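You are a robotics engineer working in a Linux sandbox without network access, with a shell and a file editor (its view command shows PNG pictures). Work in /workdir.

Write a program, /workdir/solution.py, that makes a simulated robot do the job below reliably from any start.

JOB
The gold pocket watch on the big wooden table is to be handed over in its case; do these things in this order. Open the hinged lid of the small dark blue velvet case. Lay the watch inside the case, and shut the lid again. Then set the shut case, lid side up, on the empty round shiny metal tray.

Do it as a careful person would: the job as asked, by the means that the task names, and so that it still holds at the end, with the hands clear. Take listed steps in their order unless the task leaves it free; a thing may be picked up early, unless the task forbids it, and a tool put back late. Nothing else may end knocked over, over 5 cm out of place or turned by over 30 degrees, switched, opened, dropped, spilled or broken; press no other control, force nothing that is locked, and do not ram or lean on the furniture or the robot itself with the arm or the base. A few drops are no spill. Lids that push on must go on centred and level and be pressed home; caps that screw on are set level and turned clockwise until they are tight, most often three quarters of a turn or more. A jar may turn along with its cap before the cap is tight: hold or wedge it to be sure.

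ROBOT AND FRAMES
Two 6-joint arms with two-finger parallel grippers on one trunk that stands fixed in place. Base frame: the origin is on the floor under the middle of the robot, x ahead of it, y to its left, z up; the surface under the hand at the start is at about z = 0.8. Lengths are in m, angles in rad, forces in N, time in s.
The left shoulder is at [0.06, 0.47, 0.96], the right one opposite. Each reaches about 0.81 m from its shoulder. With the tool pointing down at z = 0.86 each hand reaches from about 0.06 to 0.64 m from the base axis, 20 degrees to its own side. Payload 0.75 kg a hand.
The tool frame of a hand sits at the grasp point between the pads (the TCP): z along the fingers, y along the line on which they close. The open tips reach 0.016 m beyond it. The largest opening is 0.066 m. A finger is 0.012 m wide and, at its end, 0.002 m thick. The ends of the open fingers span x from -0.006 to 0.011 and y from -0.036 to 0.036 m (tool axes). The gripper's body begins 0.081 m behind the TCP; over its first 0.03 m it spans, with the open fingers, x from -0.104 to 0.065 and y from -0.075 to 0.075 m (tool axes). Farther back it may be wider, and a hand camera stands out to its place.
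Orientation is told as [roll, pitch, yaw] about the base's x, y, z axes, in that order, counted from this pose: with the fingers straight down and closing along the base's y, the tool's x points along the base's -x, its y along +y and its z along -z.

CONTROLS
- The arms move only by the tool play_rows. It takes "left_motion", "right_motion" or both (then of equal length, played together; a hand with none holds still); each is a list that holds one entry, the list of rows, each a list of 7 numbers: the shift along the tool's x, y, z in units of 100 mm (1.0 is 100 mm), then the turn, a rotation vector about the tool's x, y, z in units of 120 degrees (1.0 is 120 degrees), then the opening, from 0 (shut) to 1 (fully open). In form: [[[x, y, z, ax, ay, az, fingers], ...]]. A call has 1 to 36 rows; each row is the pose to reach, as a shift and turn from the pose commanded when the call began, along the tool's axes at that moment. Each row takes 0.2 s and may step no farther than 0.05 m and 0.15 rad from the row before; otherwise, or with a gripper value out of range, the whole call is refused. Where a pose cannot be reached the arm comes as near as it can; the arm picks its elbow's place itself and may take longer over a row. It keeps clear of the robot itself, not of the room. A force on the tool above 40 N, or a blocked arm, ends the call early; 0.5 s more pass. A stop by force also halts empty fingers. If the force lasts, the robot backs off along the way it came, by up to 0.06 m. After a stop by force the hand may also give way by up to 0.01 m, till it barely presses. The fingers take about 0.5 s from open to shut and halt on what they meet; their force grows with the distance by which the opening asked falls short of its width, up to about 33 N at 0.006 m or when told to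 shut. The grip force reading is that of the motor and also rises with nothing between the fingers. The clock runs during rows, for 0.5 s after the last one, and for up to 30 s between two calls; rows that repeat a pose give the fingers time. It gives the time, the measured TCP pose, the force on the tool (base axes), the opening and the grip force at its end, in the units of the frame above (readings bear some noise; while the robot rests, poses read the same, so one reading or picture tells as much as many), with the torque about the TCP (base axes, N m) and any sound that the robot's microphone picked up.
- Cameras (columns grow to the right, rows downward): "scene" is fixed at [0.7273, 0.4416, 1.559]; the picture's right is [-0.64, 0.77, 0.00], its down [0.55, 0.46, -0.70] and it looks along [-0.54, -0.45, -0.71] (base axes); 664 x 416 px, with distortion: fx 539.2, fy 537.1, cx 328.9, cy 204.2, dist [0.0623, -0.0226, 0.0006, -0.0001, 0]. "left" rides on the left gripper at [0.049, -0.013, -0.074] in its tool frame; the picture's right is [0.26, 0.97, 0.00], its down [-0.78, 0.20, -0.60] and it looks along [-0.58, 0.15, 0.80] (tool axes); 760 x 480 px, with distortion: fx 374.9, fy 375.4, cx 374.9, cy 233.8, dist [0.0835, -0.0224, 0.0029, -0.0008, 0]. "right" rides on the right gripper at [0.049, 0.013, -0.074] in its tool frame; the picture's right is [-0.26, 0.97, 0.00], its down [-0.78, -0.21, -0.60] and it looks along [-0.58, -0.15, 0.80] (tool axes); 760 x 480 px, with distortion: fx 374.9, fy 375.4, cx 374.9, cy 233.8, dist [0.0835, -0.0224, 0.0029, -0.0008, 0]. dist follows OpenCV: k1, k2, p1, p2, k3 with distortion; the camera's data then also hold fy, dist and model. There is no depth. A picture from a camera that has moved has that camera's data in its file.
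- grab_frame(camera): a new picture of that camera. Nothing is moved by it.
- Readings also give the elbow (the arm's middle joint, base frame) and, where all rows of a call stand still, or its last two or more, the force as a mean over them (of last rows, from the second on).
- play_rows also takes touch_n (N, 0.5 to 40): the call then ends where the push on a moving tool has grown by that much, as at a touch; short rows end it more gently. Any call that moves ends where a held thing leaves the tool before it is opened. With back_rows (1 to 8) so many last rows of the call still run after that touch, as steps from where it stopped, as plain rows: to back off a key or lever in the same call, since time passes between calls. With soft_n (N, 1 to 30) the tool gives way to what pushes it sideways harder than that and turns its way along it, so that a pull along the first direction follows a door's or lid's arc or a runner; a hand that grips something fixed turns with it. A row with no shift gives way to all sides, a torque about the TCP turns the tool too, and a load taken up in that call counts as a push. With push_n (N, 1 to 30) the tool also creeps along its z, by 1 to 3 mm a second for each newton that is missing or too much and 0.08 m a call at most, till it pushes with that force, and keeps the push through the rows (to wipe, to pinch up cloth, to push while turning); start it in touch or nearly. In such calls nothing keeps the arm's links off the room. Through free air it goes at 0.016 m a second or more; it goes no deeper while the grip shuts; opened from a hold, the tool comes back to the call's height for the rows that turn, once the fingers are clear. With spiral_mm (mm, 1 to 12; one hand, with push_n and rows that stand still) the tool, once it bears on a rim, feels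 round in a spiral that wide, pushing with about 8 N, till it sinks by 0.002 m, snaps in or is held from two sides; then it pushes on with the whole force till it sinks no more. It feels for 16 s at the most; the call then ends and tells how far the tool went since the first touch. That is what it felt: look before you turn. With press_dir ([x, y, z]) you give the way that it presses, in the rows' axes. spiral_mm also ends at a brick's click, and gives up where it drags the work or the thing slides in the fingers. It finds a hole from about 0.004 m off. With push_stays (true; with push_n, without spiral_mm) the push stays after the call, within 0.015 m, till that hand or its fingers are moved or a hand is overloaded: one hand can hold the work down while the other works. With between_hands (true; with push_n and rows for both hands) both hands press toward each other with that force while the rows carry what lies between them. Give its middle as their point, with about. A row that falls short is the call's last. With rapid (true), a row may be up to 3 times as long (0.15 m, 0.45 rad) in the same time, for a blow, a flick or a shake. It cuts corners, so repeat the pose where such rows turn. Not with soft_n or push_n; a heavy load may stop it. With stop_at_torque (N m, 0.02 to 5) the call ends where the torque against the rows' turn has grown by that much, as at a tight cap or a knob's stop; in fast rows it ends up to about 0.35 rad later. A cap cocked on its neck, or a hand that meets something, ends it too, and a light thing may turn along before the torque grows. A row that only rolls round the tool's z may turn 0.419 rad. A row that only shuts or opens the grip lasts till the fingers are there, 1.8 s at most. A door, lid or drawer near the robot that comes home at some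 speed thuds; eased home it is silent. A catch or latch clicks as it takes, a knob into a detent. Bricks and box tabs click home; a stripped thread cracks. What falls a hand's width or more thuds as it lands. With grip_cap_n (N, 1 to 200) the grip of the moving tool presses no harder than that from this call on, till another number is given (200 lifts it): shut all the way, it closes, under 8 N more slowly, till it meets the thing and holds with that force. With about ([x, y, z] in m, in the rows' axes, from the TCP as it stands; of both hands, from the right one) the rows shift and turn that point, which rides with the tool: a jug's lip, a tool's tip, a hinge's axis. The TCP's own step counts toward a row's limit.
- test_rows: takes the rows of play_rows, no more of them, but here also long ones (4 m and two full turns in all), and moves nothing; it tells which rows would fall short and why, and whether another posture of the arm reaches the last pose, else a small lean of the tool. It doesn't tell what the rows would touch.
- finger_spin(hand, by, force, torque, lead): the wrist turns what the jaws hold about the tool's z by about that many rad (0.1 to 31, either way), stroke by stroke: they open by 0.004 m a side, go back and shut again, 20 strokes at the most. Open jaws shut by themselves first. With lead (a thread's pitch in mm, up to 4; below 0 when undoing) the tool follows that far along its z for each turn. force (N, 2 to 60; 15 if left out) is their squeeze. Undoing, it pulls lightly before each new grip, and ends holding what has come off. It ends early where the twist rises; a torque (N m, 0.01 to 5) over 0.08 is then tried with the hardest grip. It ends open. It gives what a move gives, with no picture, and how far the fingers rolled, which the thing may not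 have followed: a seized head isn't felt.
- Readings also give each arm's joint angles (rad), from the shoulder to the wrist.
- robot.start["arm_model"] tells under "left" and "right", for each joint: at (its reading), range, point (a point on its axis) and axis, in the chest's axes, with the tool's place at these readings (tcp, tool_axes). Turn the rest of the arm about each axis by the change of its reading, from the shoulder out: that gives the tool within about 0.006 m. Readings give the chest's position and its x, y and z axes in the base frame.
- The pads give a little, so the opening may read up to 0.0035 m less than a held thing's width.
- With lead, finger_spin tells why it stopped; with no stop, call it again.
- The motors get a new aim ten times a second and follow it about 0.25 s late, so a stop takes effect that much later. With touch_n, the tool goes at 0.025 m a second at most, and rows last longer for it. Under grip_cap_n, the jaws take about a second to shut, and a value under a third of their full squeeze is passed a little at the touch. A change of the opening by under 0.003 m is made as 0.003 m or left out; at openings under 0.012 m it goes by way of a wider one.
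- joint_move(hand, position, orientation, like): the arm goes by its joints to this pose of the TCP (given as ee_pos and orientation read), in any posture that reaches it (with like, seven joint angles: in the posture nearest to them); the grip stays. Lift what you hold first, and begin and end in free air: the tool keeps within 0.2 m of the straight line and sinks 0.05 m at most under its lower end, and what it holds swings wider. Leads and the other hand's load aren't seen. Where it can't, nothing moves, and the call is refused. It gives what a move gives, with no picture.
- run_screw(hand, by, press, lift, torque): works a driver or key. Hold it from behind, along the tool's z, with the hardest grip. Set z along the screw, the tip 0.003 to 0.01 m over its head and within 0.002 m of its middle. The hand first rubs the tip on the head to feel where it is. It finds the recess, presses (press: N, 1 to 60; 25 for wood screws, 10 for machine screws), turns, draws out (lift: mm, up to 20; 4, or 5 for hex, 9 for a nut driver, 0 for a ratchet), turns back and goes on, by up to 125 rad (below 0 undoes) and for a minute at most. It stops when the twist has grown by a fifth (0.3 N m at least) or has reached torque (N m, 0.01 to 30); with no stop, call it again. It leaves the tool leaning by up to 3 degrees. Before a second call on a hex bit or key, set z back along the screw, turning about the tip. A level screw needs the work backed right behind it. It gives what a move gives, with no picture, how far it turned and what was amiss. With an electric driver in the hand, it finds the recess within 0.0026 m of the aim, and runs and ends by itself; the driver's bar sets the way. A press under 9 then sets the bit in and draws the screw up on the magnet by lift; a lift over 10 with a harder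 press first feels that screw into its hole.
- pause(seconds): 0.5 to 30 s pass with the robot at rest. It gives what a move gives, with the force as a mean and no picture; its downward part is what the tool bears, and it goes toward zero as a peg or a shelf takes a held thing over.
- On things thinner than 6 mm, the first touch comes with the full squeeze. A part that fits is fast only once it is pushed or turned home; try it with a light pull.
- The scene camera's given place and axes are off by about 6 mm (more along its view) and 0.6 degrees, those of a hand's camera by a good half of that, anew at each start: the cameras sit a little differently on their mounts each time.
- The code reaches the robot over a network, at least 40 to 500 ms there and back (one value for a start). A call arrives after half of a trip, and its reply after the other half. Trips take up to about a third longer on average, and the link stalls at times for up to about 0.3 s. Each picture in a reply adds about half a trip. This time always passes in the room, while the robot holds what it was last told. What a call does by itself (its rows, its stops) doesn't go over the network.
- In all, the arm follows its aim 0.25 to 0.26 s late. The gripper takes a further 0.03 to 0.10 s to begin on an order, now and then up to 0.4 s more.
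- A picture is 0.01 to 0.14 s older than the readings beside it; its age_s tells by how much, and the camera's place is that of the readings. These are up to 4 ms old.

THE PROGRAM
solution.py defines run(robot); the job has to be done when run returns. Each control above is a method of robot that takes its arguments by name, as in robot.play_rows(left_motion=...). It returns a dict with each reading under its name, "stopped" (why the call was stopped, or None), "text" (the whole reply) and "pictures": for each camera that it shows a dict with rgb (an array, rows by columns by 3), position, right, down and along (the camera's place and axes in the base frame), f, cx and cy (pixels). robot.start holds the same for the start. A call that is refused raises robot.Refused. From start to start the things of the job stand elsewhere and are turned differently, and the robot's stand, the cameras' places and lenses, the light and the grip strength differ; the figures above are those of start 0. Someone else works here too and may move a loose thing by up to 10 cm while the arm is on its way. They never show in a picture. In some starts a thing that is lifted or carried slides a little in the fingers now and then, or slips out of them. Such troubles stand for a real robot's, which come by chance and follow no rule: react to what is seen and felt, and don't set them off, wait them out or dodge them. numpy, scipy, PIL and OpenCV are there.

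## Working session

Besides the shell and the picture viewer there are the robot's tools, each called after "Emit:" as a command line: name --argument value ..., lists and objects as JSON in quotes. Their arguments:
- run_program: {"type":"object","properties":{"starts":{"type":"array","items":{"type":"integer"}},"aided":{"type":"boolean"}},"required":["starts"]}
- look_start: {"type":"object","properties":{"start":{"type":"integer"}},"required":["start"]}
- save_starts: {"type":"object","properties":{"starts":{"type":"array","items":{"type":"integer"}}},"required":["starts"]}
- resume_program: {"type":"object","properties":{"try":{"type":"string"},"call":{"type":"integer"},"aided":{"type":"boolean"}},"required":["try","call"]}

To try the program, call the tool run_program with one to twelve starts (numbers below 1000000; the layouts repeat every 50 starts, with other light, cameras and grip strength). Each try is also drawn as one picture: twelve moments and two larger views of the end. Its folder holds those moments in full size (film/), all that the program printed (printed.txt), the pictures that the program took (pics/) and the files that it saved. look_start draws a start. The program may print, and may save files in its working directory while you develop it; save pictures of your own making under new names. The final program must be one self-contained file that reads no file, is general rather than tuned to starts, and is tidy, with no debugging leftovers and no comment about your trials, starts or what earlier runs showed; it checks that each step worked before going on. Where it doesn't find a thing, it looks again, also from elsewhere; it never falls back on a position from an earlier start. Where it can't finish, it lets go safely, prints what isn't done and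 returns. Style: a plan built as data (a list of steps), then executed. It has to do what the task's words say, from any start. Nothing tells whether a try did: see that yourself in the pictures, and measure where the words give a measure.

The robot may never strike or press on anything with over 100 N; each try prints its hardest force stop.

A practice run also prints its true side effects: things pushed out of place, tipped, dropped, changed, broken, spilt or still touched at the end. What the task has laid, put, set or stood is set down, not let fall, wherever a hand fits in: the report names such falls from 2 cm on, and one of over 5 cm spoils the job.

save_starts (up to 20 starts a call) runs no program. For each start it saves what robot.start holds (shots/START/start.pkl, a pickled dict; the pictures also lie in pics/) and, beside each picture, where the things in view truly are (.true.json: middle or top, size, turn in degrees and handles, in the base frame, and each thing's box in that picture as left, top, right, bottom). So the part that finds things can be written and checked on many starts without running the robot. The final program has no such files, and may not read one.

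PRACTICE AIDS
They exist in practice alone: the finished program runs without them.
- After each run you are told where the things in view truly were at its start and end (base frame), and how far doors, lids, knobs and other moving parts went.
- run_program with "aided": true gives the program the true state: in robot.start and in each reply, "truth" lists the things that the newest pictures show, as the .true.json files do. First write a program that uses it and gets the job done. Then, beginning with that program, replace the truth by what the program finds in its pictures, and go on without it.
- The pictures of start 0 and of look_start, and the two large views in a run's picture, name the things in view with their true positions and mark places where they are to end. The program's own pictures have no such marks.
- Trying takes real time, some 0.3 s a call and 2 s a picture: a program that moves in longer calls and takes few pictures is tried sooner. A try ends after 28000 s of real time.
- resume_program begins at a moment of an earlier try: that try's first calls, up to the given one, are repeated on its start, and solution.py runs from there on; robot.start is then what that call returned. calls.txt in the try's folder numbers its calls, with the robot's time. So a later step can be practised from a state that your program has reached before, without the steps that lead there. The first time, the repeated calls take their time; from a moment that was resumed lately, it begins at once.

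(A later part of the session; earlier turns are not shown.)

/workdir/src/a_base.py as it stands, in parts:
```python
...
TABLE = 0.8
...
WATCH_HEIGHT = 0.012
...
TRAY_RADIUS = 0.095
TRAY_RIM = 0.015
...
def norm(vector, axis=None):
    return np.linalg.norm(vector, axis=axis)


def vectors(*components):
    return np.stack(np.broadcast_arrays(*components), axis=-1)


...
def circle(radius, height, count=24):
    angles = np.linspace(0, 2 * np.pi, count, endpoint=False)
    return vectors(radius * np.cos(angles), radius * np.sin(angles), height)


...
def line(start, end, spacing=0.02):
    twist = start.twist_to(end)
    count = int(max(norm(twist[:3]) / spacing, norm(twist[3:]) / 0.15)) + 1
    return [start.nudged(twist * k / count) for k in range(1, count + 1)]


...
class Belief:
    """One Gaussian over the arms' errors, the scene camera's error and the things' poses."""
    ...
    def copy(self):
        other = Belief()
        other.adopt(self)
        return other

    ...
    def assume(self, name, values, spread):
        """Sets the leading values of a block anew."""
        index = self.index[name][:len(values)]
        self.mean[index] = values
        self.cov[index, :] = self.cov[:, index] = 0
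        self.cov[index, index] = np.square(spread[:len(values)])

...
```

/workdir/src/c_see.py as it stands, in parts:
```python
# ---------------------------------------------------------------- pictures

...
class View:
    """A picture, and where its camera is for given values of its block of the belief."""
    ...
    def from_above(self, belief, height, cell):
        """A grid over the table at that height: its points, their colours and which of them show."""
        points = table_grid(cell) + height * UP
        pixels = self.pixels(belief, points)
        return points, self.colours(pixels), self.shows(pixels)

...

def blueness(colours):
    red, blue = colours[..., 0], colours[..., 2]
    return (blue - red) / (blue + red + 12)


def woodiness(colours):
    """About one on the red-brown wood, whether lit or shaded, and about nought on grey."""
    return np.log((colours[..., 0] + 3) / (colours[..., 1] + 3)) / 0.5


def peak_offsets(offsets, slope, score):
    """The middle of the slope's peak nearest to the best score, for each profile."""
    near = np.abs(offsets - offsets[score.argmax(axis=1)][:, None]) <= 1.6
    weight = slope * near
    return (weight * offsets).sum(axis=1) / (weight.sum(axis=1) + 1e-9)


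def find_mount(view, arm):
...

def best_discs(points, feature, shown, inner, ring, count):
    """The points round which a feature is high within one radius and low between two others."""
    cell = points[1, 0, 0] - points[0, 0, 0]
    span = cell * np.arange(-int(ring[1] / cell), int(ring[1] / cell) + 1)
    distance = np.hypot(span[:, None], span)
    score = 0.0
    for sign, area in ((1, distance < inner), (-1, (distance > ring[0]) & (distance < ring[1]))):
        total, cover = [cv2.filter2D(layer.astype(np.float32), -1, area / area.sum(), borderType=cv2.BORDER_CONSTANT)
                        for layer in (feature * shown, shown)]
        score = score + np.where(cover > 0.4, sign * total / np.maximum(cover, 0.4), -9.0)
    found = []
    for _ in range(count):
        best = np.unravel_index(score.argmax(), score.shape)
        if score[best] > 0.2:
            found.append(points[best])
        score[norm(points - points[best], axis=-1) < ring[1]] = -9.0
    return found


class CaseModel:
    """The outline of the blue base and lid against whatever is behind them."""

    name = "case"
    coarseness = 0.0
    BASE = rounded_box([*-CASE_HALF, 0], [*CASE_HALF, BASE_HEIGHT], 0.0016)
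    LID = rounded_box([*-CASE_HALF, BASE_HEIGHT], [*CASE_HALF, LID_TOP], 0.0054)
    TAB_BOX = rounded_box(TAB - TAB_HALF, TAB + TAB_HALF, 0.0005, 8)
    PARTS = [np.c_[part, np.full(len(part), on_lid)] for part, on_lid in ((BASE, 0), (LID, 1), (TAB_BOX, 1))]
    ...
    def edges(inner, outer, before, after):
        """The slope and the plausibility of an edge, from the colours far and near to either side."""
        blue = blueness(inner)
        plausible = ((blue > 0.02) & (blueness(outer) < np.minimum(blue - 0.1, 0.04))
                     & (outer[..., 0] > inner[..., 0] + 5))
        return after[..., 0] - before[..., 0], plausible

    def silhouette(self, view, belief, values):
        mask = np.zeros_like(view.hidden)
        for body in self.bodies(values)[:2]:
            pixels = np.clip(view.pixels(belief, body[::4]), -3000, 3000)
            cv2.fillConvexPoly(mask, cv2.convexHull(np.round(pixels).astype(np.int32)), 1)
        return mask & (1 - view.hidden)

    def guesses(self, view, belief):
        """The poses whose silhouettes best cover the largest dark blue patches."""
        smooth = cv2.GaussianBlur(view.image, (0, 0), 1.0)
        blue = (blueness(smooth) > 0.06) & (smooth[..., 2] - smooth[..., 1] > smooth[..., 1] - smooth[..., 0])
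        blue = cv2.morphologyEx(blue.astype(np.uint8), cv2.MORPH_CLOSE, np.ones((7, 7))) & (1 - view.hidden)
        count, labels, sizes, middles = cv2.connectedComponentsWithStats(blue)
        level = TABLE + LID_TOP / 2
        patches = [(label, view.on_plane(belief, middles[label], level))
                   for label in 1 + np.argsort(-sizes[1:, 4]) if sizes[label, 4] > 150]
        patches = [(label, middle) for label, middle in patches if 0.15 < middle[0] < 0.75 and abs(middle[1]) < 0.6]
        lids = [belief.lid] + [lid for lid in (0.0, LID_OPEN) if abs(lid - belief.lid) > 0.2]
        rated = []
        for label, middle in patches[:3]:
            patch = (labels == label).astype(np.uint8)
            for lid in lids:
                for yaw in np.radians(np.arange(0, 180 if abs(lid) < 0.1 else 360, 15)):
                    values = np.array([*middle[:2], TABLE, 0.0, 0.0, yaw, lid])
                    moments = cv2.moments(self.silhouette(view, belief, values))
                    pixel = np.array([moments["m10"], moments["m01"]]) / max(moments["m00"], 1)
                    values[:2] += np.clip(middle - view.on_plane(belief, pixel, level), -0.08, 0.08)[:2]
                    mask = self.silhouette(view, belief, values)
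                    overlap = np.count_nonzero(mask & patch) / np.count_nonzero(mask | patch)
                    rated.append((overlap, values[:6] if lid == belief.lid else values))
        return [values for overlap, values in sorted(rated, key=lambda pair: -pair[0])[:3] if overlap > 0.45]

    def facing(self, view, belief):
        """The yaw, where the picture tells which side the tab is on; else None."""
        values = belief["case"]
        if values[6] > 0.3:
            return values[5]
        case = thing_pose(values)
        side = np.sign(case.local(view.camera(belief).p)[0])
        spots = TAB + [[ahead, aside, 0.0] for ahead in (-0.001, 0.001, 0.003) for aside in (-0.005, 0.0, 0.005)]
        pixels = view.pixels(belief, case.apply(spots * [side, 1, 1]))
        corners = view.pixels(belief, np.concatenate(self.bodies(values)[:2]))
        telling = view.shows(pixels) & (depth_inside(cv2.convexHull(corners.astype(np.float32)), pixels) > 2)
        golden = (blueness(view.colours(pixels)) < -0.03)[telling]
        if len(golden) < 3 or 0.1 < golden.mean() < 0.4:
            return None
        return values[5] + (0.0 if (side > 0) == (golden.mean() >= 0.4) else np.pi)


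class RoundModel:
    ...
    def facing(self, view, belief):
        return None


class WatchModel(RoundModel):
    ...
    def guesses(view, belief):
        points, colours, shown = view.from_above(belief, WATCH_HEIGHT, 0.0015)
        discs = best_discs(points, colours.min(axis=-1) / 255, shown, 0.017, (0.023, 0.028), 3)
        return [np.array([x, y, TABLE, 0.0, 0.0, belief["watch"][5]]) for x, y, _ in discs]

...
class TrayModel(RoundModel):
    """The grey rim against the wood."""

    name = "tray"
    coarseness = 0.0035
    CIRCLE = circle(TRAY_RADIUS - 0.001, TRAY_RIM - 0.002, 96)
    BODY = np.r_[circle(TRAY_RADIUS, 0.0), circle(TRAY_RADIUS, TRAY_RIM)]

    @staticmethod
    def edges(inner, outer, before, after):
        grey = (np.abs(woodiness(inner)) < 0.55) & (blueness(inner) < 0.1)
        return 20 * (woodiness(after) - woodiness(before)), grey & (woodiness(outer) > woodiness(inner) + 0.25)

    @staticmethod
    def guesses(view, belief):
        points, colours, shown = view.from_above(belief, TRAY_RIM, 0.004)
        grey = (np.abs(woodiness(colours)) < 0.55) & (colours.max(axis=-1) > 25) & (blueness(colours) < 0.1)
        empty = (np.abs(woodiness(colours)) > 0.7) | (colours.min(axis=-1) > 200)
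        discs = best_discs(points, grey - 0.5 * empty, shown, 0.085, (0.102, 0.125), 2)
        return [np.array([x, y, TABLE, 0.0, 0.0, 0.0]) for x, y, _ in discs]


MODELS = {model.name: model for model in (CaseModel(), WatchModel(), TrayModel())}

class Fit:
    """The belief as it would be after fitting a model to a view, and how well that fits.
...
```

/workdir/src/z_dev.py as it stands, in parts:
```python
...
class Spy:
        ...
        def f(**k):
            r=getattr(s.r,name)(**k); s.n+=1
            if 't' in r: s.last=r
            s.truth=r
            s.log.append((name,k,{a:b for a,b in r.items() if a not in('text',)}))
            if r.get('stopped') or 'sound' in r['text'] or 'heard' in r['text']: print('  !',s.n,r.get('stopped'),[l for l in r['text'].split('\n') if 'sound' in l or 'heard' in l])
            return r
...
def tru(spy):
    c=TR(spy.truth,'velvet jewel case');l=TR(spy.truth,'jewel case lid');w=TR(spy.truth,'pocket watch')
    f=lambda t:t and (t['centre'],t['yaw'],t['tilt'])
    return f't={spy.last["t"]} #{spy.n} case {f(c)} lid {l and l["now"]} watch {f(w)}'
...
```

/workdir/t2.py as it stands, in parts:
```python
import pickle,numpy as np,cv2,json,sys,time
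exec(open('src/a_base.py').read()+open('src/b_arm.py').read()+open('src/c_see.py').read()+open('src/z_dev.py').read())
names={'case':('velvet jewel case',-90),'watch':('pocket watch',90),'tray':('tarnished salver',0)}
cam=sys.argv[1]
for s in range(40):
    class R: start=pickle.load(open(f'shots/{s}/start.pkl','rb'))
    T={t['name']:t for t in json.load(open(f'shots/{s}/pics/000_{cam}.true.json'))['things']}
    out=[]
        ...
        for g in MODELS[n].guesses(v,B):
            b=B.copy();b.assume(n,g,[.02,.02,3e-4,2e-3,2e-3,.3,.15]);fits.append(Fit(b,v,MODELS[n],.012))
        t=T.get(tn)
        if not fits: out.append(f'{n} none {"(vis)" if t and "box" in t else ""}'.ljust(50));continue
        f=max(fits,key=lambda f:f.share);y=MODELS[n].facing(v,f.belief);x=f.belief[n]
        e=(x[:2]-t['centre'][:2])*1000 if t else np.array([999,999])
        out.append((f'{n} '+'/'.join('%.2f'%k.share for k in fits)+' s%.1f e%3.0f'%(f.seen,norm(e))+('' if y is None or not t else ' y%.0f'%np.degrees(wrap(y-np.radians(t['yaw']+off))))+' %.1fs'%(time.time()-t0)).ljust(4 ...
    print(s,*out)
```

View /workdir/v/b.png

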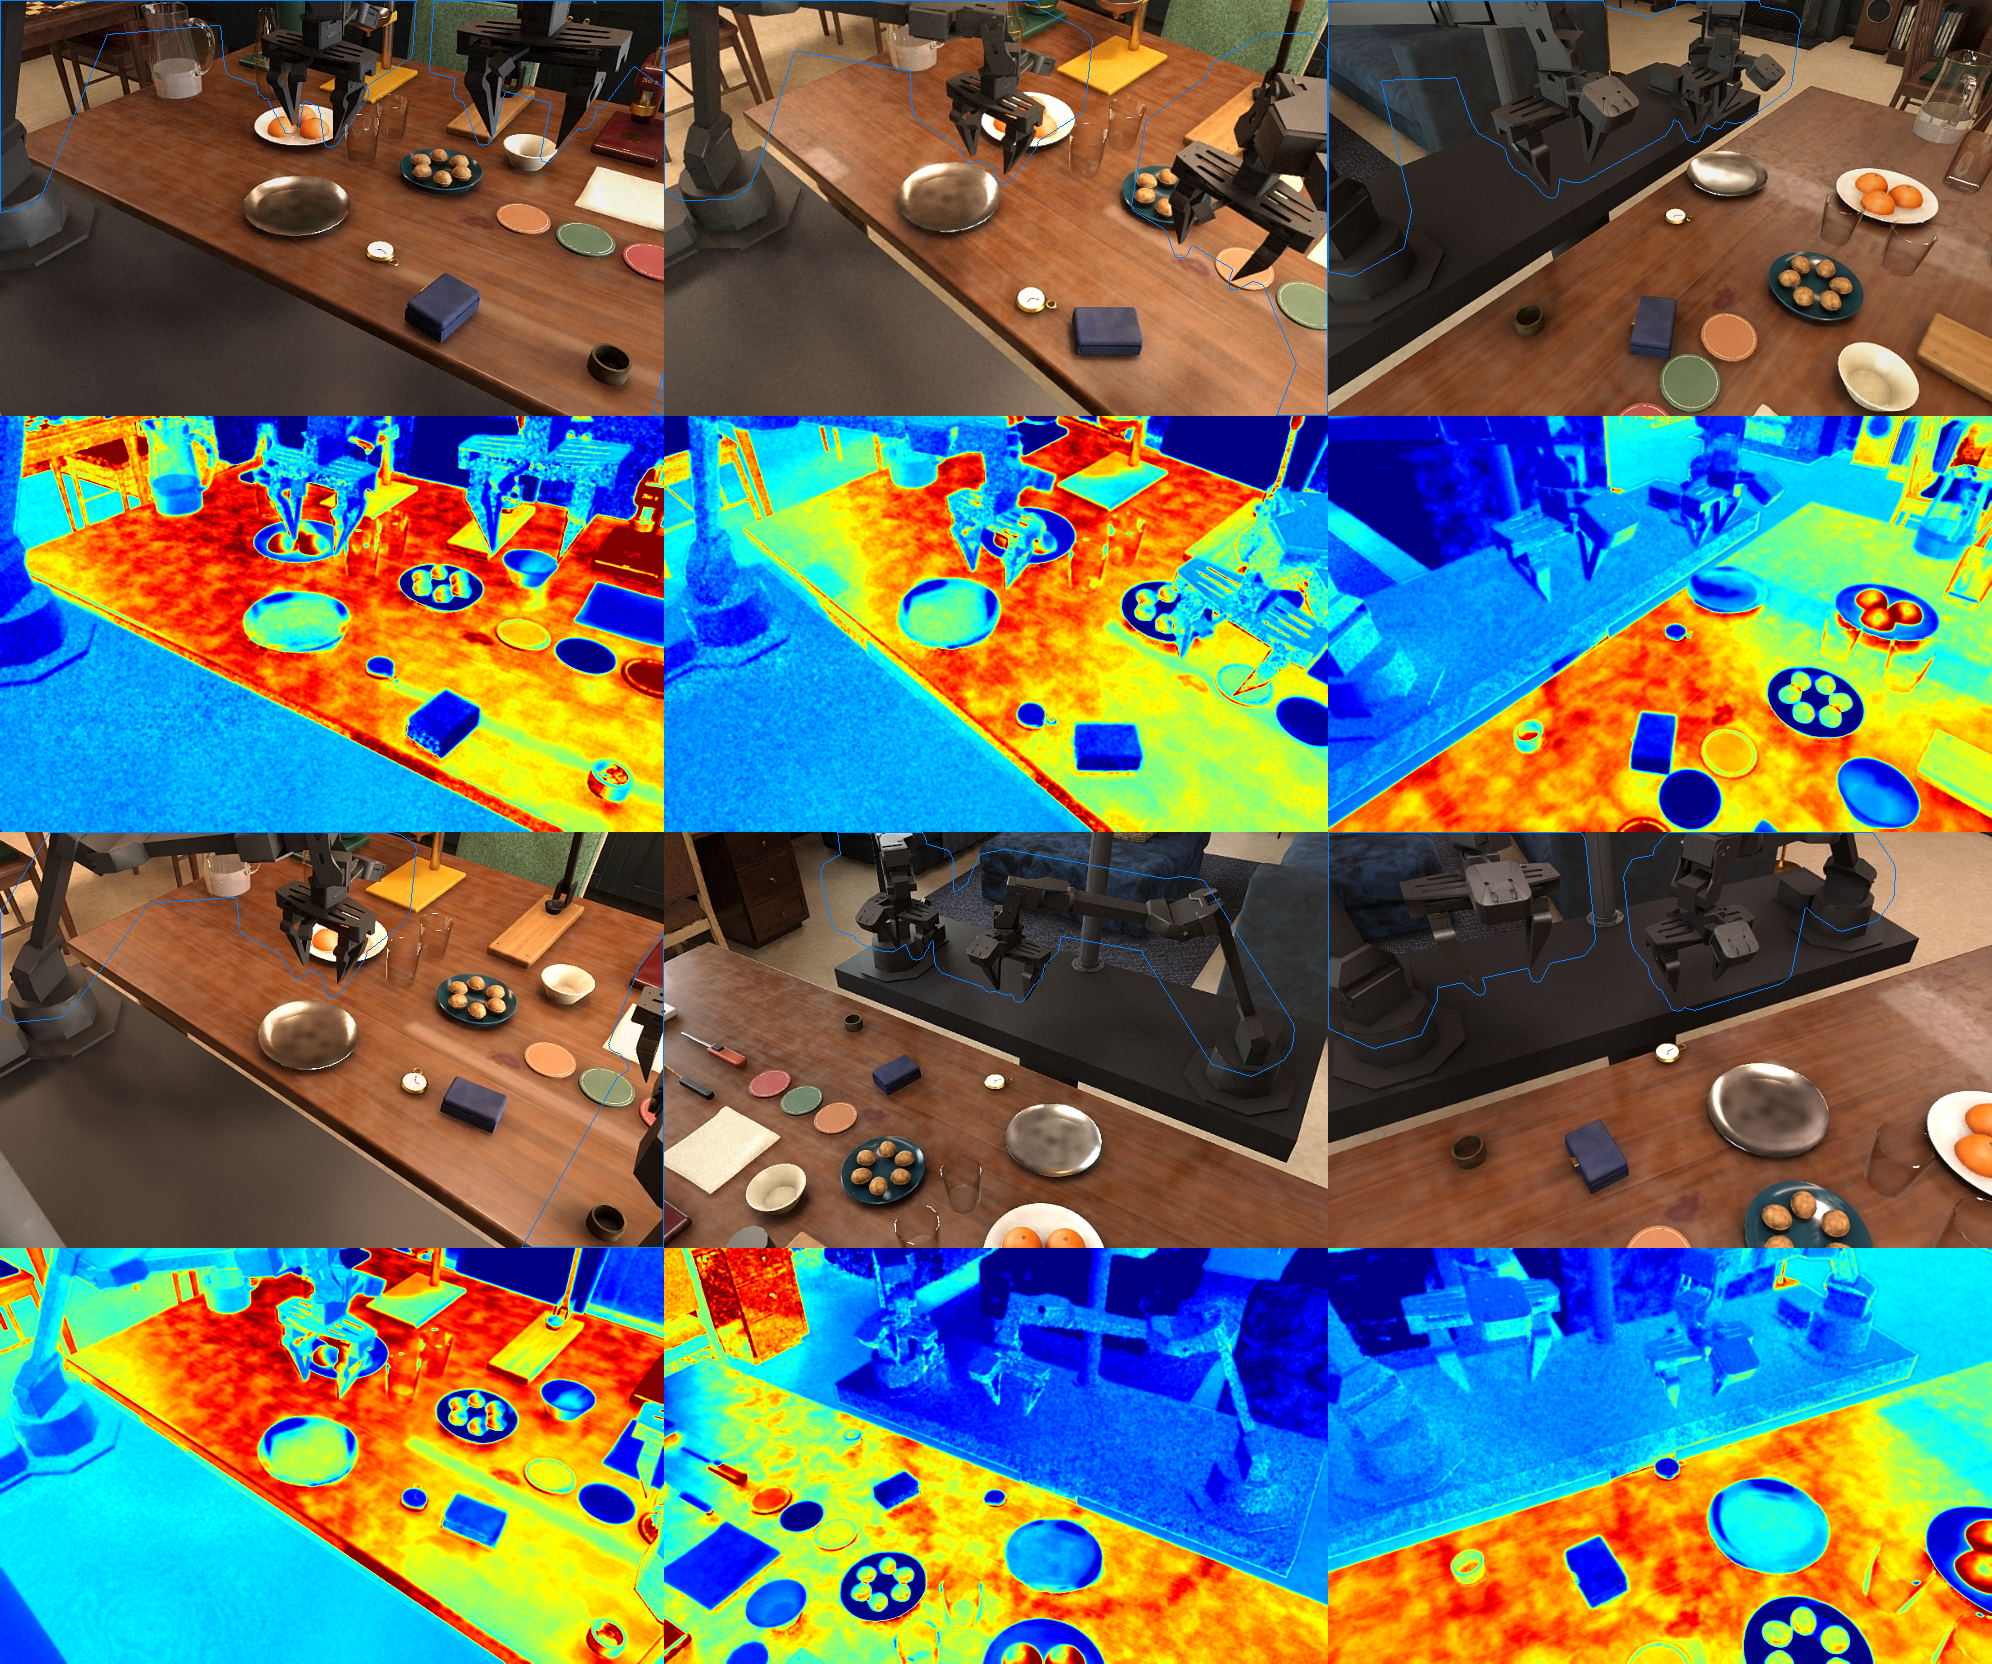

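```bash
cd /workdir && cat > t3.py <<'E'
import pickle,numpy as np,cv2,json,sys,time
exec(open('src/a_base.py').read()+open('src/b_arm.py').read()+open('src/c_see.py').read()+open('src/z_dev.py').read())
import matplotlib;matplotlib.use('Agg');import matplotlib.pyplot as plt
fig,ax=plt.subplots(1,2,figsize=(16,8))
for s in range(40):
  st=pickle.load(open(f'shots/{s}/start.pkl','rb'))
  for cam in('scene','left','right'):
    im=cv2.GaussianBlur(st['pictures'][cam]['rgb'].astype('f4'),(0,0),1.2)
    for t in json.load(open(f'shots/{s}/pics/000_{cam}.true.json'))['things']:
        col={'jewel case lid':'b','velvet jewel case':'c','tarnished salver':'k','napkin ring':'g','side plate':'y','nut dish':'m'}.get(t['name'])
        if col and 'box' in t and (cam=='scene' or col in 'bk'):
            l,tp,r,b=t['box'];u,v=(l+r)//2,(tp+b)//2
            if col=='c': v=int(tp*.2+b*.8)
            if col in'ym': u=int(l*.92+r*.08)
            if l<2 or tp<2 or r>im.shape[1]-3 or b>im.shape[0]-3: continue
            c=im[v,u]+3;m='o' if cam=='scene' else 'x'
            ax[0].plot(np.log(c[0]/c[1]),np.log(c[2]/c[1]),col+m);ax[1].plot(c[1],np.log(c[2]/c[1]),col+m)
    if cam=='scene':
        v=View(st['pictures'][cam]);P,C,S=v.from_above(Belief(),0,.01);k=S&(P[...,0]>.28)&(P[...,0]<.5)
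        c=np.median(C[k],axis=0)+3;ax[0].plot(np.log(c[0]/c[1]),np.log(c[2]/c[1]),'ro');ax[1].plot(c[1],np.log(c[2]/c[1]),'ro')
ax[0].grid();ax[1].grid();ax[0].set_xlabel('log R/G');ax[0].set_ylabel('log B/G');plt.tight_layout();plt.savefig('v/b.png',dpi=90)
E
python3 t3.py
```

```text
Traceback (most recent call last):
  File "/workdir/t3.py", line 3, in <module>
    import matplotlib;matplotlib.use('Agg');import matplotlib.pyplot as plt
    ^^^^^^^^^^^^^^^^^
ModuleNotFoundError: No module named 'matplotlib'
```

```bash
cd /workdir && python3 - <<'E'
s=open('t3.py').read()
s=s.replace("import matplotlib;matplotlib.use('Agg');import matplotlib.pyplot as plt\nfig,ax=plt.subplots(1,2,figsize=(16,8))",'''
class A:
    def __init__(s,x0,x1): s.im=np.full((640,640,3),255,'u1');s.x0,s.x1=x0,x1
    def pt(s,x,y): return int((x-s.x0)/(s.x1-s.x0)*640),int((.8-y)/1.6*640)
    def plot(s,x,y,f): cv2.drawMarker(s.im,s.pt(x,y),dict(b=(255,0,0),c=(200,200,0),k=(0,0,0),g=(0,160,0),y=(0,200,220),m=(255,0,255),r=(0,0,255))[f[0]],3 if f[1]=='o' else 1,7)
    def grid(s):
        for y in np.arange(-.6,.8,.2): cv2.line(s.im,s.pt(s.x0,y),s.pt(s.x1,y),(200,200,200));cv2.putText(s.im,'%.1f'%y,s.pt(s.x0,y),0,.4,0)
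        for x in np.linspace(s.x0,s.x1,9): cv2.line(s.im,s.pt(x,-1),s.pt(x,1),(200,200,200));cv2.putText(s.im,'%.1f'%x,s.pt(x,-.78),0,.4,0)
ax=[A(-.8,.8),A(0,256)]''').replace("ax[0].set_xlabel('log R/G');ax[0].set_ylabel('log B/G');plt.tight_layout();plt.savefig('v/b.png',dpi=90)","cv2.imwrite('v/b.png',np.hstack([a.im for a in ax]))")
open('t3.py','w').write(s)
E
python3 t3.py
```

```text
(no output)
```

View /workdir/v/b.png

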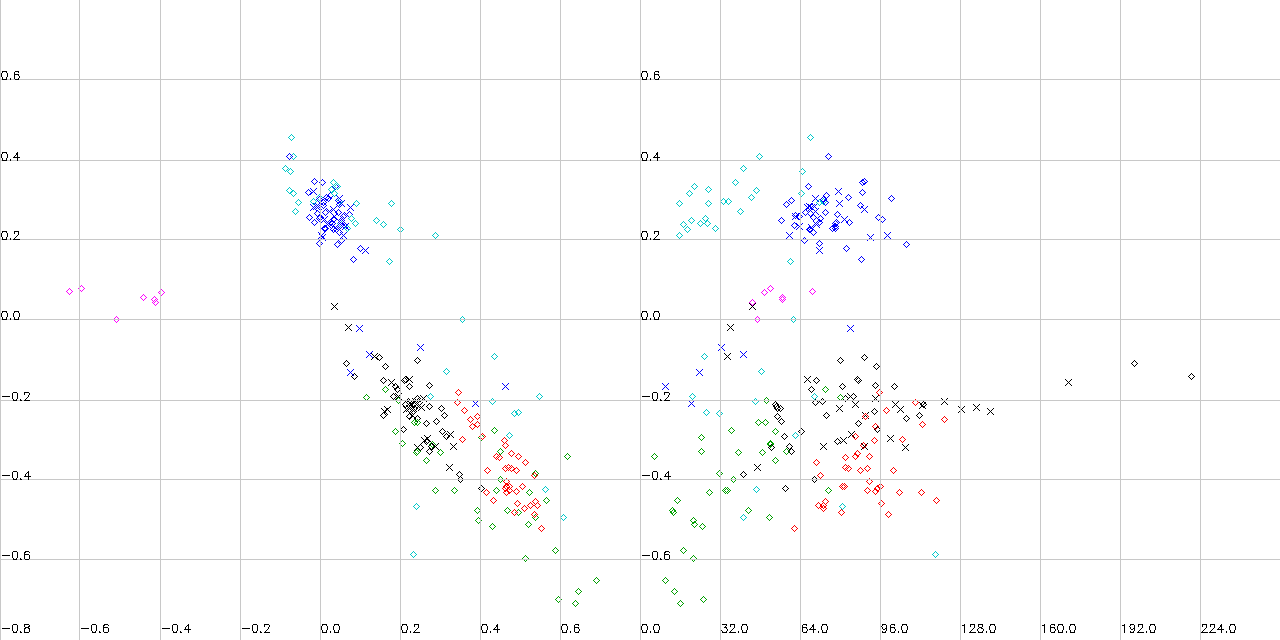

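```bash
cd /workdir && python3 - <<'E'
s=open('src/c_see.py').read()
a=s.index('def blueness');b=s.index('def peak_offsets')
s=s[:a]+'''def blueness(colours):
    """Over 0.15 on the velvet, and below nought on wood, metal and gold."""
    return np.log((colours[..., 2] + 4) / (colours[..., 1] + 4))


def redness(colours):
    """About 0.25 on the wood and 0.1 on anything grey, however warm the light."""
    return np.log((colours[..., 0] + 4) / (colours[..., 1] + 4)) + 0.6 * blueness(colours)


def wood_redness(points, colours, shown):
    """The redness of this picture's wood, taken where most of what shows is bare table."""
    wooden = shown & (points[..., 0] > 0.26) & (points[..., 0] < 0.55) & (blueness(colours) < -0.1)
    return np.clip(np.percentile(redness(colours[wooden]), 60), 0.17, 0.33) if wooden.any() else 0.25


'''+s[b:]
a=s.index('        blue = blueness(inner)\n');b=s.index('    def silhouette')
s=s[:a]+'''        warmth = np.array([1.0, 0.0, -0.6])
        blue = blueness(inner)
        plausible = (blue > 0.06) & (blueness(outer) < np.minimum(blue - 0.15, 0.05)) & ((outer - inner) @ warmth > 5)
        return (after - before) @ warmth, plausible

'''+s[b:]
s=s.replace("blue = (blueness(smooth) > 0.06) & (smooth[..., 2] - smooth[..., 1] > smooth[..., 1] - smooth[..., 0])","blue = (blueness(smooth) > 0.08) & (redness(smooth) > -0.05)")
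s=s.replace("golden = (blueness(view.colours(pixels)) < -0.03)","golden = (blueness(view.colours(pixels)) < -0.05)")
a=s.index('        grey = (np.abs(woodiness(inner))');b=s.index("        return [np.array([x, y, TABLE, 0.0, 0.0, 0.0]) for x, y, _ in discs]")
s=s[:a]+'''        rise = redness(outer) - redness(inner)
        plausible = (rise > 0.05) & (redness(inner) < 0.2) & (blueness(inner) < 0.1) & (blueness(outer) < -0.05)
        return 50 * (redness(after) - redness(before) + 0.5 * rise), plausible

    @staticmethod
    def guesses(view, belief):
        points, colours, shown = view.from_above(belief, TRAY_RIM, 0.003)
        colours = cv2.GaussianBlur(colours, (0, 0), 1.0)
        grey = ((redness(colours) < 0.7 * wood_redness(points, colours, shown)) & (redness(colours) > -0.08)
                & (blueness(colours) > -0.55) & (blueness(colours) < 0.1))
        likeness = np.where(colours.min(axis=-1) > 160, 0.4, grey - 1.0 * (blueness(colours) < -0.65))
        discs = best_discs(points, likeness, shown, 0.085, (0.102, 0.125), 0.45)
'''+s[b:]
s=s.replace("(0.023, 0.028), 3)","(0.023, 0.028), 0.25)")
a=s.index('def best_discs');b=s.index('class CaseModel')
s=s[:a]+'''def best_discs(points, feature, shown, inner, ring, least):
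    """The few points round which a feature is highest within one radius and lowest between two others."""
    cell = points[1, 0, 0] - points[0, 0, 0]
    span = cell * np.arange(-int(ring[1] / cell), int(ring[1] / cell) + 1)
    distance = np.hypot(span[:, None], span)
    score = np.where(points[..., 0] > 0.19, 0.0, -9.0)
    for sign, area in ((1, distance < inner), (-1, (distance > ring[0]) & (distance < ring[1]))):
        total, cover = [cv2.filter2D(layer.astype(np.float32), -1, area / area.sum(), borderType=cv2.BORDER_CONSTANT)
                        for layer in (feature * shown, shown)]
        score += np.where(cover > 0.4, sign * total / np.maximum(cover, 0.4), -9.0)
    found, least = [], max(least, 0.75 * score.max())
    while score.max() > least and len(found) < 3:
        found.append(points[np.unravel_index(score.argmax(), score.shape)])
        if DEBUG: print('      %.2f'%score.max(),end='')
        score[norm(points - found[-1], axis=-1) < 2 * ring[1]] = -9.0
    return found


'''+s[b:]
open('src/c_see.py','w').write(s)
s=open('t2.py').read()
s=s.replace("MODELS[n],.012)","MODELS[n],.018)").replace("cam=sys.argv[1]","cam=sys.argv[1];DEBUG=1").replace("+' %.1fs'%(time.time()-t0)).ljust(44)",").ljust(34)").replace("ljust(50)","ljust(34)")
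open('t2.py','w').write(s)
E
python3 t2.py scene | sed 's/      / /g'
```

```text
 0.58 0.920 case 0.97/0.91/0.97 s1.0 e 10 y1   watch 0.92 s1.0 e 15 y-0      tray 0.85 s0.9 e  9     
 0.84 0.941 case 1.00/0.68/1.00 s1.0 e  5 watch 0.88 s1.0 e  5 y2  tray 1.00 s1.0 e  6     
 0.81 0.752 case 0.98/0.53/0.41 s1.0 e  2 y1   watch 0.88 s1.0 e  6 y-8      tray 0.74 s1.0 e  5     
 0.80 0.953 case 0.94/0.94/0.94 s1.0 e 11 watch 0.92 s1.0 e 31 y-3      tray 0.66 s1.0 e 21     
 0.73 0.774 case 1.00/0.41/1.00 s1.0 e 19 y0   watch 0.88 s1.0 e 22 y0  tray 0.83 s1.0 e 19     
 0.77 0.59 0.965 case 1.00/0.41/0.51 s1.0 e  8 y1   watch 0.92/0.73 s1.0 e 11 y1  tray 1.00 s1.0 e  4     
 0.80 0.816 case 1.00/0.50/1.00 s1.0 e  4 y0   watch 0.88 s1.0 e  7 y-0      tray 0.90 s1.0 e  3     
 0.81 0.897 case 0.62/1.00/0.66 s0.6 e  5 y-1  watch 0.92 s1.0 e  3 y0  tray 1.00 s1.0 e 10     
 0.74 0.988 case 0.93/0.90/0.95 s1.0 e 11 watch 0.83 s1.0 e 13 y-1      tray 1.00 s1.0 e 13     
 0.72 1.009 case 0.98/1.00/0.98 s1.0 e  8 y0   watch 0.92 s1.0 e 17 y-2      tray 0.85 s1.0 e 10     
 0.74 0.9210 case 1.00/1.00/0.49 s1.0 e  4 y-0  watch 0.83 s1.0 e 11 y1  tray 0.99 s1.0 e  7     
 0.77 0.9611 case 1.00/0.31/0.37 s1.0 e  5 y-0  watch 0.92 s1.0 e 13 y-0      tray 0.97 s1.0 e  9     
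 0.74 0.63 0.9112 case 0.61/1.00/1.00 s1.0 e 11 y0   watch 0.92/0.60 s1.0 e 11 y-2 tray 0.94 s0.9 e  7     
 0.72 0.9713 case 0.66/0.97/0.64 s1.0 e 19 y0   watch 0.96 s1.0 e 17 y4  tray 1.00 s1.0 e 14     
 0.79 0.96 0.8014 case 0.98/0.42/1.00 s1.0 e  5 y1   watch 1.00 s1.0 e  3 y1  tray 1.00/0.09 s1.0 e  7     
 0.82 0.9615 case 0.93/1.00/0.49 s1.0 e  3 y-1  watch 0.92 s1.0 e 13 y0  tray 1.00 s1.0 e  0     
 0.79 0.73 0.6716 case 0.94/1.00/0.94 s1.0 e  3 watch 0.92 s1.0 e  2 y3  tray 0.88/0.00 s1.0 e  5     
 0.53 0.9017 case 0.98/0.98/0.35 s1.0 e  9 y0   watch 0.92 s1.0 e 20 y-1      tray 0.94 s1.0 e  9     
 0.6718 case 0.91/0.91/0.93 s1.0 e 12 watch 0.67 s1.0 e 24 y0  tray none (vis)    
 0.71 0.7619 case 1.00/0.77/1.00 s1.0 e 17 y0   watch 0.71 s1.0 e 17 y-0      tray 1.00 s1.0 e 17     
 0.79 0.9820 case 1.00/1.00/0.98 s1.0 e  9 watch 0.83 s1.0 e  5 y4  tray 0.92 s0.8 e  2     
 0.77 0.8521 case 0.94/0.76/0.94 s1.0 e  4 y-0  watch 0.83 s1.0 e 10 y-2      tray 0.89 s1.0 e 15     
 0.79 0.8422 case 1.00/0.83/1.00 s0.6 e  3 y-0  watch 0.96 s1.0 e  9 y-1      tray 0.99 s0.9 e  1     
 0.69 0.9423 case 1.00/1.00/0.38 s1.0 e 13 y-0  watch 0.96 s1.0 e 13 y-4      tray 1.00 s1.0 e  3     
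 0.74 0.8324 case 1.00/1.00/1.00 s1.0 e 15 y-0  watch 0.83 s1.0 e 16 y-3      tray 0.97 s1.0 e 21     
 0.70 0.8025 case 1.00/1.00/1.00 s1.0 e  8 watch 0.83 s1.0 e  8 y-1      tray 1.00 s1.0 e  4     
 0.72 0.9226 case 1.00/1.00/1.00 s1.0 e 12 watch 1.00 s1.0 e 18 y1  tray 0.87 s1.0 e 10     
 0.70 0.93 0.8127 case 0.96/1.00/1.00 s1.0 e 17 y-1  watch 1.00 s1.0 e 19 y-2      tray 0.95/0.15 s1.0 e 15     
 0.64 1.0028 case 0.94/0.94/0.44 s1.0 e 11 y1   watch 0.88 s1.0 e 14 y2  tray 1.00 s1.0 e 10     
 0.74 0.4829 case 1.00/1.00/1.00 s1.0 e  1 watch 0.88 s1.0 e  2 y-2      tray 0.82 s1.0 e  4     
 0.77 0.9930 case 1.00/1.00/1.00 s1.0 e  7 y0   watch 0.92 s1.0 e 19 y-2      tray 0.66 s1.0 e 10     
 0.69 0.78 0.6731 case 0.98/0.98/0.98 s1.0 e  2 watch 0.88 s1.0 e 12 y-1      tray 0.22/0.21 s0.8 e443     
 0.72 0.8432 case 0.33/1.00/1.00 s1.0 e 15 y-1  watch 1.00 s1.0 e 24 y-2      tray 0.86 s1.0 e 22     
 0.75 0.9533 case 1.00/1.00/1.00 s1.0 e 22 y-1  watch 0.88 s1.0 e 21 y5  tray 0.99 s1.0 e 20     
 0.81 0.8434 case 1.00/1.00/1.00 s1.0 e  6 watch 1.00 s1.0 e  8 y1  tray 0.92 s1.0 e  4     
 0.68 0.8535 case 1.00/1.00/1.00 s1.0 e  8 watch 0.88 s1.0 e 14 y1  tray 0.59 s1.0 e 13     
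 0.77 0.9436 case 0.93/0.95/0.95 s1.0 e  2 watch 0.88 s1.0 e  4 y-1      tray 1.00 s1.0 e  1     
 0.72 0.9337 case 1.00/1.00/1.00 s1.0 e  7 y-0  watch 0.79 s1.0 e  9 y-0      tray 1.00 s1.0 e 14     
 0.67 0.9338 case 1.00/1.00/1.00 s1.0 e  9 y1   watch 0.88 s1.0 e 11 y2  tray 0.98 s1.0 e  8     
 0.65 0.9939 case 1.00/1.00/0.33 s1.0 e  2 y-0  watch 0.71 s1.0 e  3     tray 1.00 s1.0 e  4     
```

```bash
cd /workdir && sed -i '/if DEBUG: print/d' src/c_see.py && python3 - <<'E'
import pickle,numpy as np,cv2,json,sys,time
exec(open('src/a_base.py').read()+open('src/b_arm.py').read()+open('src/c_see.py').read()+open('src/z_dev.py').read())
ims=[]
for s in (18,29,31,35,3,30,16,14):
    st=pickle.load(open(f'shots/{s}/start.pkl','rb'));v=View(st['pictures']['scene'])
    P,C,S=v.from_above(Belief(),.015,.0025);C=cv2.GaussianBlur(C,(0,0),1.0)*S[...,None];C=C[40:250,230:470][::-1,::-1]
    j=lambda x:cv2.applyColorMap(np.clip(x*255,0,255).astype('u1'),cv2.COLORMAP_JET)
    ims.append(np.vstack([C.astype('u1')[...,::-1],j(redness(C)/.4),j(np.log((C[...,0]+4)/(C[...,1]+4))/.6)]))
cv2.imwrite('v/b.png',np.hstack(ims))
E
```

```text
(no output)
```

View /workdir/v/b.png

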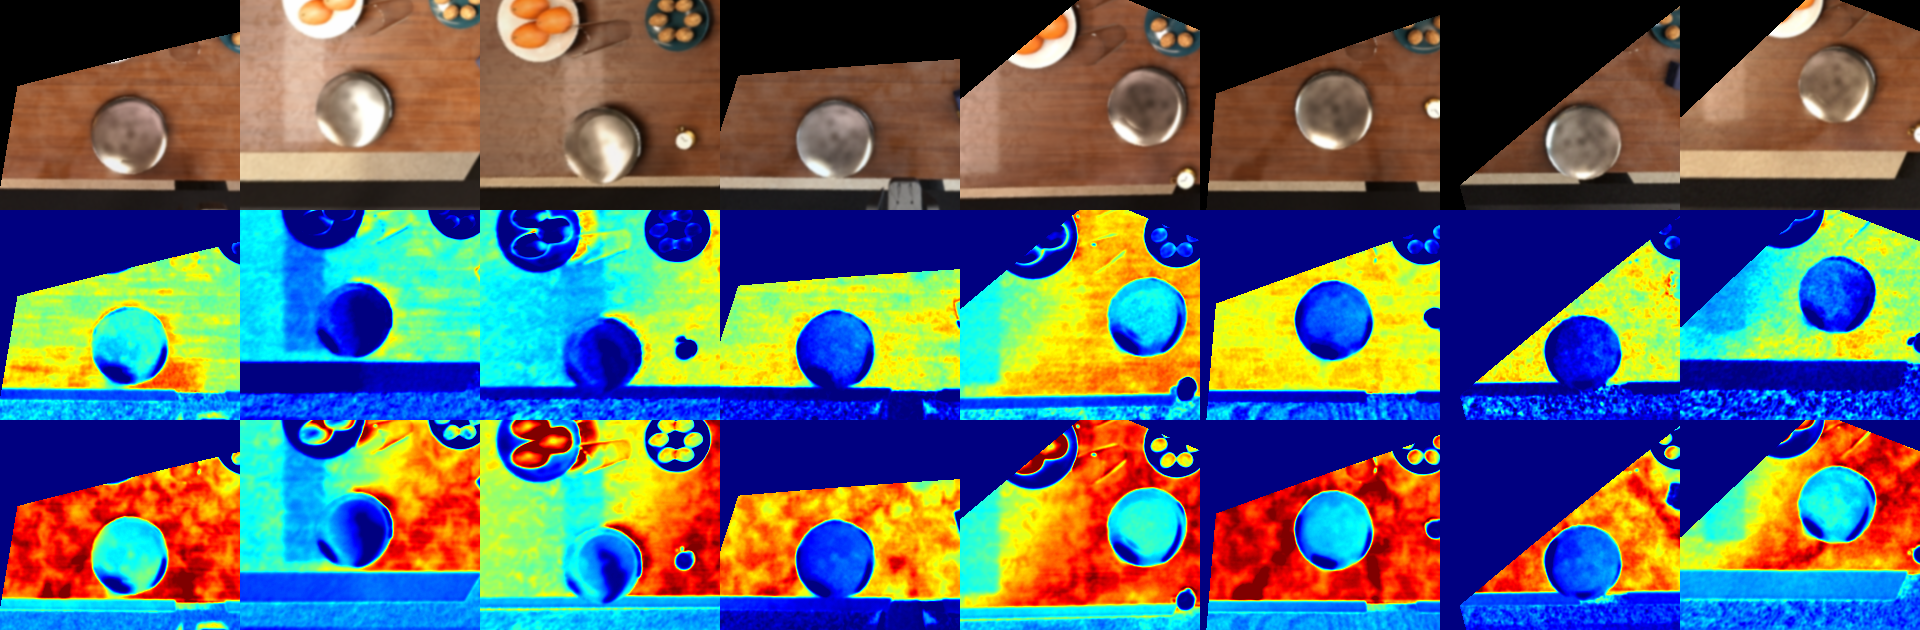

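```bash
cd /workdir && python3 - <<'E'
s=open('src/c_see.py').read()
a=s.index('def redness');b=s.index('def peak_offsets')
s=s[:a]+'''def redness(colours):
    """About 0.5 on the wood, less where it shines, and less again on anything grey."""
    return np.log((colours[..., 0] + 4) / (colours[..., 1] + 4))


'''+s[b:]
s=s.replace("(redness(smooth) > -0.05)","(redness(smooth) > -0.2)")
a=s.index('def best_discs');b=s.index('class CaseModel')
s=s[:a]+'''def ring_mean(layer, shown, inner, outer):
    """The mean of what shows of a layer between two radii (in cells) round each cell.

    Of a layer of vectors, it is the mean of their outward parts. Where little shows it is nan.
    """
    span = np.arange(-int(outer), int(outer) + 1)
    offsets = vectors(span[:, None], span)
    distance = norm(offsets, axis=-1)
    ring = (distance >= inner) & (distance < outer)

    def summed(values, kernel):
        return cv2.filter2D((values * shown).astype(np.float32), -1, kernel / ring.sum(),
                            borderType=cv2.BORDER_CONSTANT)

    if layer.ndim == 2:
        total = summed(layer, ring)
    else:
        total = sum(summed(layer[..., k], ring * offsets[..., k] / np.maximum(distance, 1)) for k in range(2))
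    cover = summed(1.0, ring)
    return total / np.where(cover > 0.45, cover, np.nan)


def best_points(points, score, least):
    """The few points on the table with the highest scores."""
    score = np.where(points[..., 0] > 0.19, np.nan_to_num(score), 0.0)
    found, least = [], max(least, 0.75 * score.max())
    while score.max() > least and len(found) < 3:
        found.append(points[np.unravel_index(score.argmax(), score.shape)])
        if DEBUG: print(' %.2f'%score.max(),end='')
        score[norm(points - found[-1], axis=-1) < 0.06] = 0.0
    return found


'''+s[b:]
a=s.index('        points, colours, shown = view.from_above(belief, WATCH_HEIGHT');b=s.index('    def facing(self, view, belief):\n        """The yaw, from the bow')
s=s[:a]+'''        cell = 0.0015
        points, colours, shown = view.from_above(belief, WATCH_HEIGHT, cell)
        white = colours.min(axis=-1) / 255
        score = ring_mean(white, shown, 0, 0.017 / cell) - ring_mean(white, shown, 0.023 / cell, 0.028 / cell)
        return [np.array([x, y, TABLE, 0.0, 0.0, belief["watch"][5]]) for x, y, _ in best_points(points, score, 0.25)]

'''+s[b:]
a=s.index('        rise = redness(outer)');b=s.index('MODELS = ')
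s=s[:a]+'''        rise = redness(outer) - redness(inner)
        plausible = (rise > 0.06) & (redness(inner) < 0.45) & (blueness(inner) < 0.1) & (blueness(outer) < -0.05)
        return 30 * (redness(after) - redness(before) + 0.3 * rise), plausible

    @staticmethod
    def guesses(view, belief):
        """Circles of the tray's size round which it gets redder, unless they are white or hold fruit."""
        cell = 0.003
        points, colours, shown = view.from_above(belief, TRAY_RIM, cell)
        slope = vectors(*np.gradient(cv2.GaussianBlur(redness(colours), (0, 0), 1.8)))
        slope /= norm(slope, axis=-1)[..., None] + 0.008
        unlike = 1.5 * (blueness(colours) < -0.7) + 0.5 * (colours.min(axis=-1) > 170)
        score = (ring_mean(slope, shown, 0.090 / cell, 0.100 / cell) - ring_mean(unlike, shown, 0, 0.085 / cell))
        return [np.array([x, y, TABLE, 0.0, 0.0, 0.0]) for x, y, _ in best_points(points, score, 0.3)]


'''+s[b:]
s=s.replace("CIRCLE = circle(TRAY_RADIUS - 0.001, TRAY_RIM - 0.002, 96)","CIRCLE = np.r_[circle(TRAY_RADIUS - 0.001, TRAY_RIM, 96), circle(TRAY_RADIUS - 0.005, 0.003, 96)]")
open('src/c_see.py','w').write(s)
E
python3 t2.py scene | awk '{printf "%s %s %s | ", $1,$2,$3; i=index($0,"tray"); print substr($0,i)}' | paste - - 
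```

```text
0.58 0.82 0.710 | tray 0.88/0.45 s0.9 e  9          	0.84 0.831 case | tray 1.00 s1.0 e  6               
0.81 0.742 case | tray 0.83 s1.0 e  6               	0.80 0.84 0.833 | tray 0.74/0.98 s1.0 e 22          
0.73 0.754 case | tray 0.89 s1.0 e 19               	0.77 0.59 0.85 | tray 1.00/0.55 s1.0 e  5          
0.80 0.786 case | tray 1.00 s1.0 e  0               	0.81 0.797 case | tray 1.00 s1.0 e  9               
0.74 0.868 case | tray 1.00 s1.0 e 13               	0.72 0.819 case | tray 0.94 s1.0 e 11               
0.74 0.8010 case | tray 1.00 s1.0 e  9               	0.77 0.8111 case | tray 1.00 s1.0 e 10               
0.74 0.63 0.79 | tray 1.00/0.44 s0.9 e  8          	0.72 0.8613 case | tray 1.00 s1.0 e 15               
0.79 0.8314 case | tray 1.00 s1.0 e  3               	0.82 0.85 0.7615 | tray 1.00/0.52 s1.0 e  1          
0.79 0.79 0.7316 | tray 0.93/0.53 s1.0 e  4          	0.53 0.8317 case | tray 1.00 s1.0 e 11               
0.67 0.8418 case | tray 1.00 s1.0 e 16               	0.71 0.83 0.7119 | tray 1.00/0.72 s1.0 e 13          
0.79 0.8420 case | tray 0.93 s0.8 e  1               	0.77 0.8421 case | tray 1.00 s1.0 e 13               
0.79 0.7722 case | tray 0.99 s0.9 e  3               	0.69 0.8223 case | tray 1.00 s1.0 e  7               
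0.74 0.8424 case | tray 0.97 s1.0 e 18               	0.70 0.8525 case | tray 0.99 s1.0 e  7               
0.72 0.7926 case | tray 0.91 s1.0 e 10               	0.70 0.8127 case | tray 1.00 s1.0 e 15               
0.64 0.8728 case | tray 1.00 s1.0 e  9               	0.74 0.52 0.4529 | tray 0.38/0.77 s1.0 e  1          
0.77 0.86 0.6930 | tray 1.00/0.58 s1.0 e 10          	0.69 0.47 0.44 | tray 0.28/0.22/0.29 s1.0 e339     
0.72 0.8032 case | tray 1.00 s1.0 e 23               	0.75 0.8333 case | tray 0.97 s1.0 e 20               
0.81 0.82 0.7034 | tray 0.94/0.44 s1.0 e  5          	0.68 0.7435 case | tray 0.66 s1.0 e 15               
0.77 0.8636 case | tray 1.00 s1.0 e  2               	0.72 0.8337 case | tray 0.98 s1.0 e 10               
0.67 0.8338 case | tray 0.96 s1.0 e  7               	0.65 0.8539 case | tray 1.00 s1.0 e  3               
```

```bash
cd /workdir && python3 - <<'E'
import pickle,numpy as np,cv2,json,sys,time
exec(open('src/a_base.py').read()+open('src/b_arm.py').read()+open('src/c_see.py').read()+open('src/z_dev.py').read())
DEBUG=0
ims=[]
for s in (0,3,5,15,19,29,31,35):
    st=pickle.load(open(f'shots/{s}/start.pkl','rb'));v=View(st['pictures']['scene']);B=Belief()
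    im=cv2.cvtColor(v.image.astype('u1'),cv2.COLOR_RGB2BGR)
    for g in MODELS['tray'].guesses(v,B):
        b=B.copy();b.assume('tray',g,[.02,.02,3e-4,2e-3,2e-3,.3,.15]);f=Fit(b,v,MODELS['tray'],.018)
        for p,k in zip(f.pixels,f.good): cv2.circle(im,tuple(np.int32(p*16)),14,(0,255,0) if k else (0,0,255),-1,cv2.LINE_AA,4)
    ims.append(cv2.resize(im,None,fx=.75,fy=.75,interpolation=cv2.INTER_AREA))
cv2.imwrite('v/b.png',np.vstack([np.hstack(ims[:4]),np.hstack(ims[4:])]))
E
```

```text
(no output)
```

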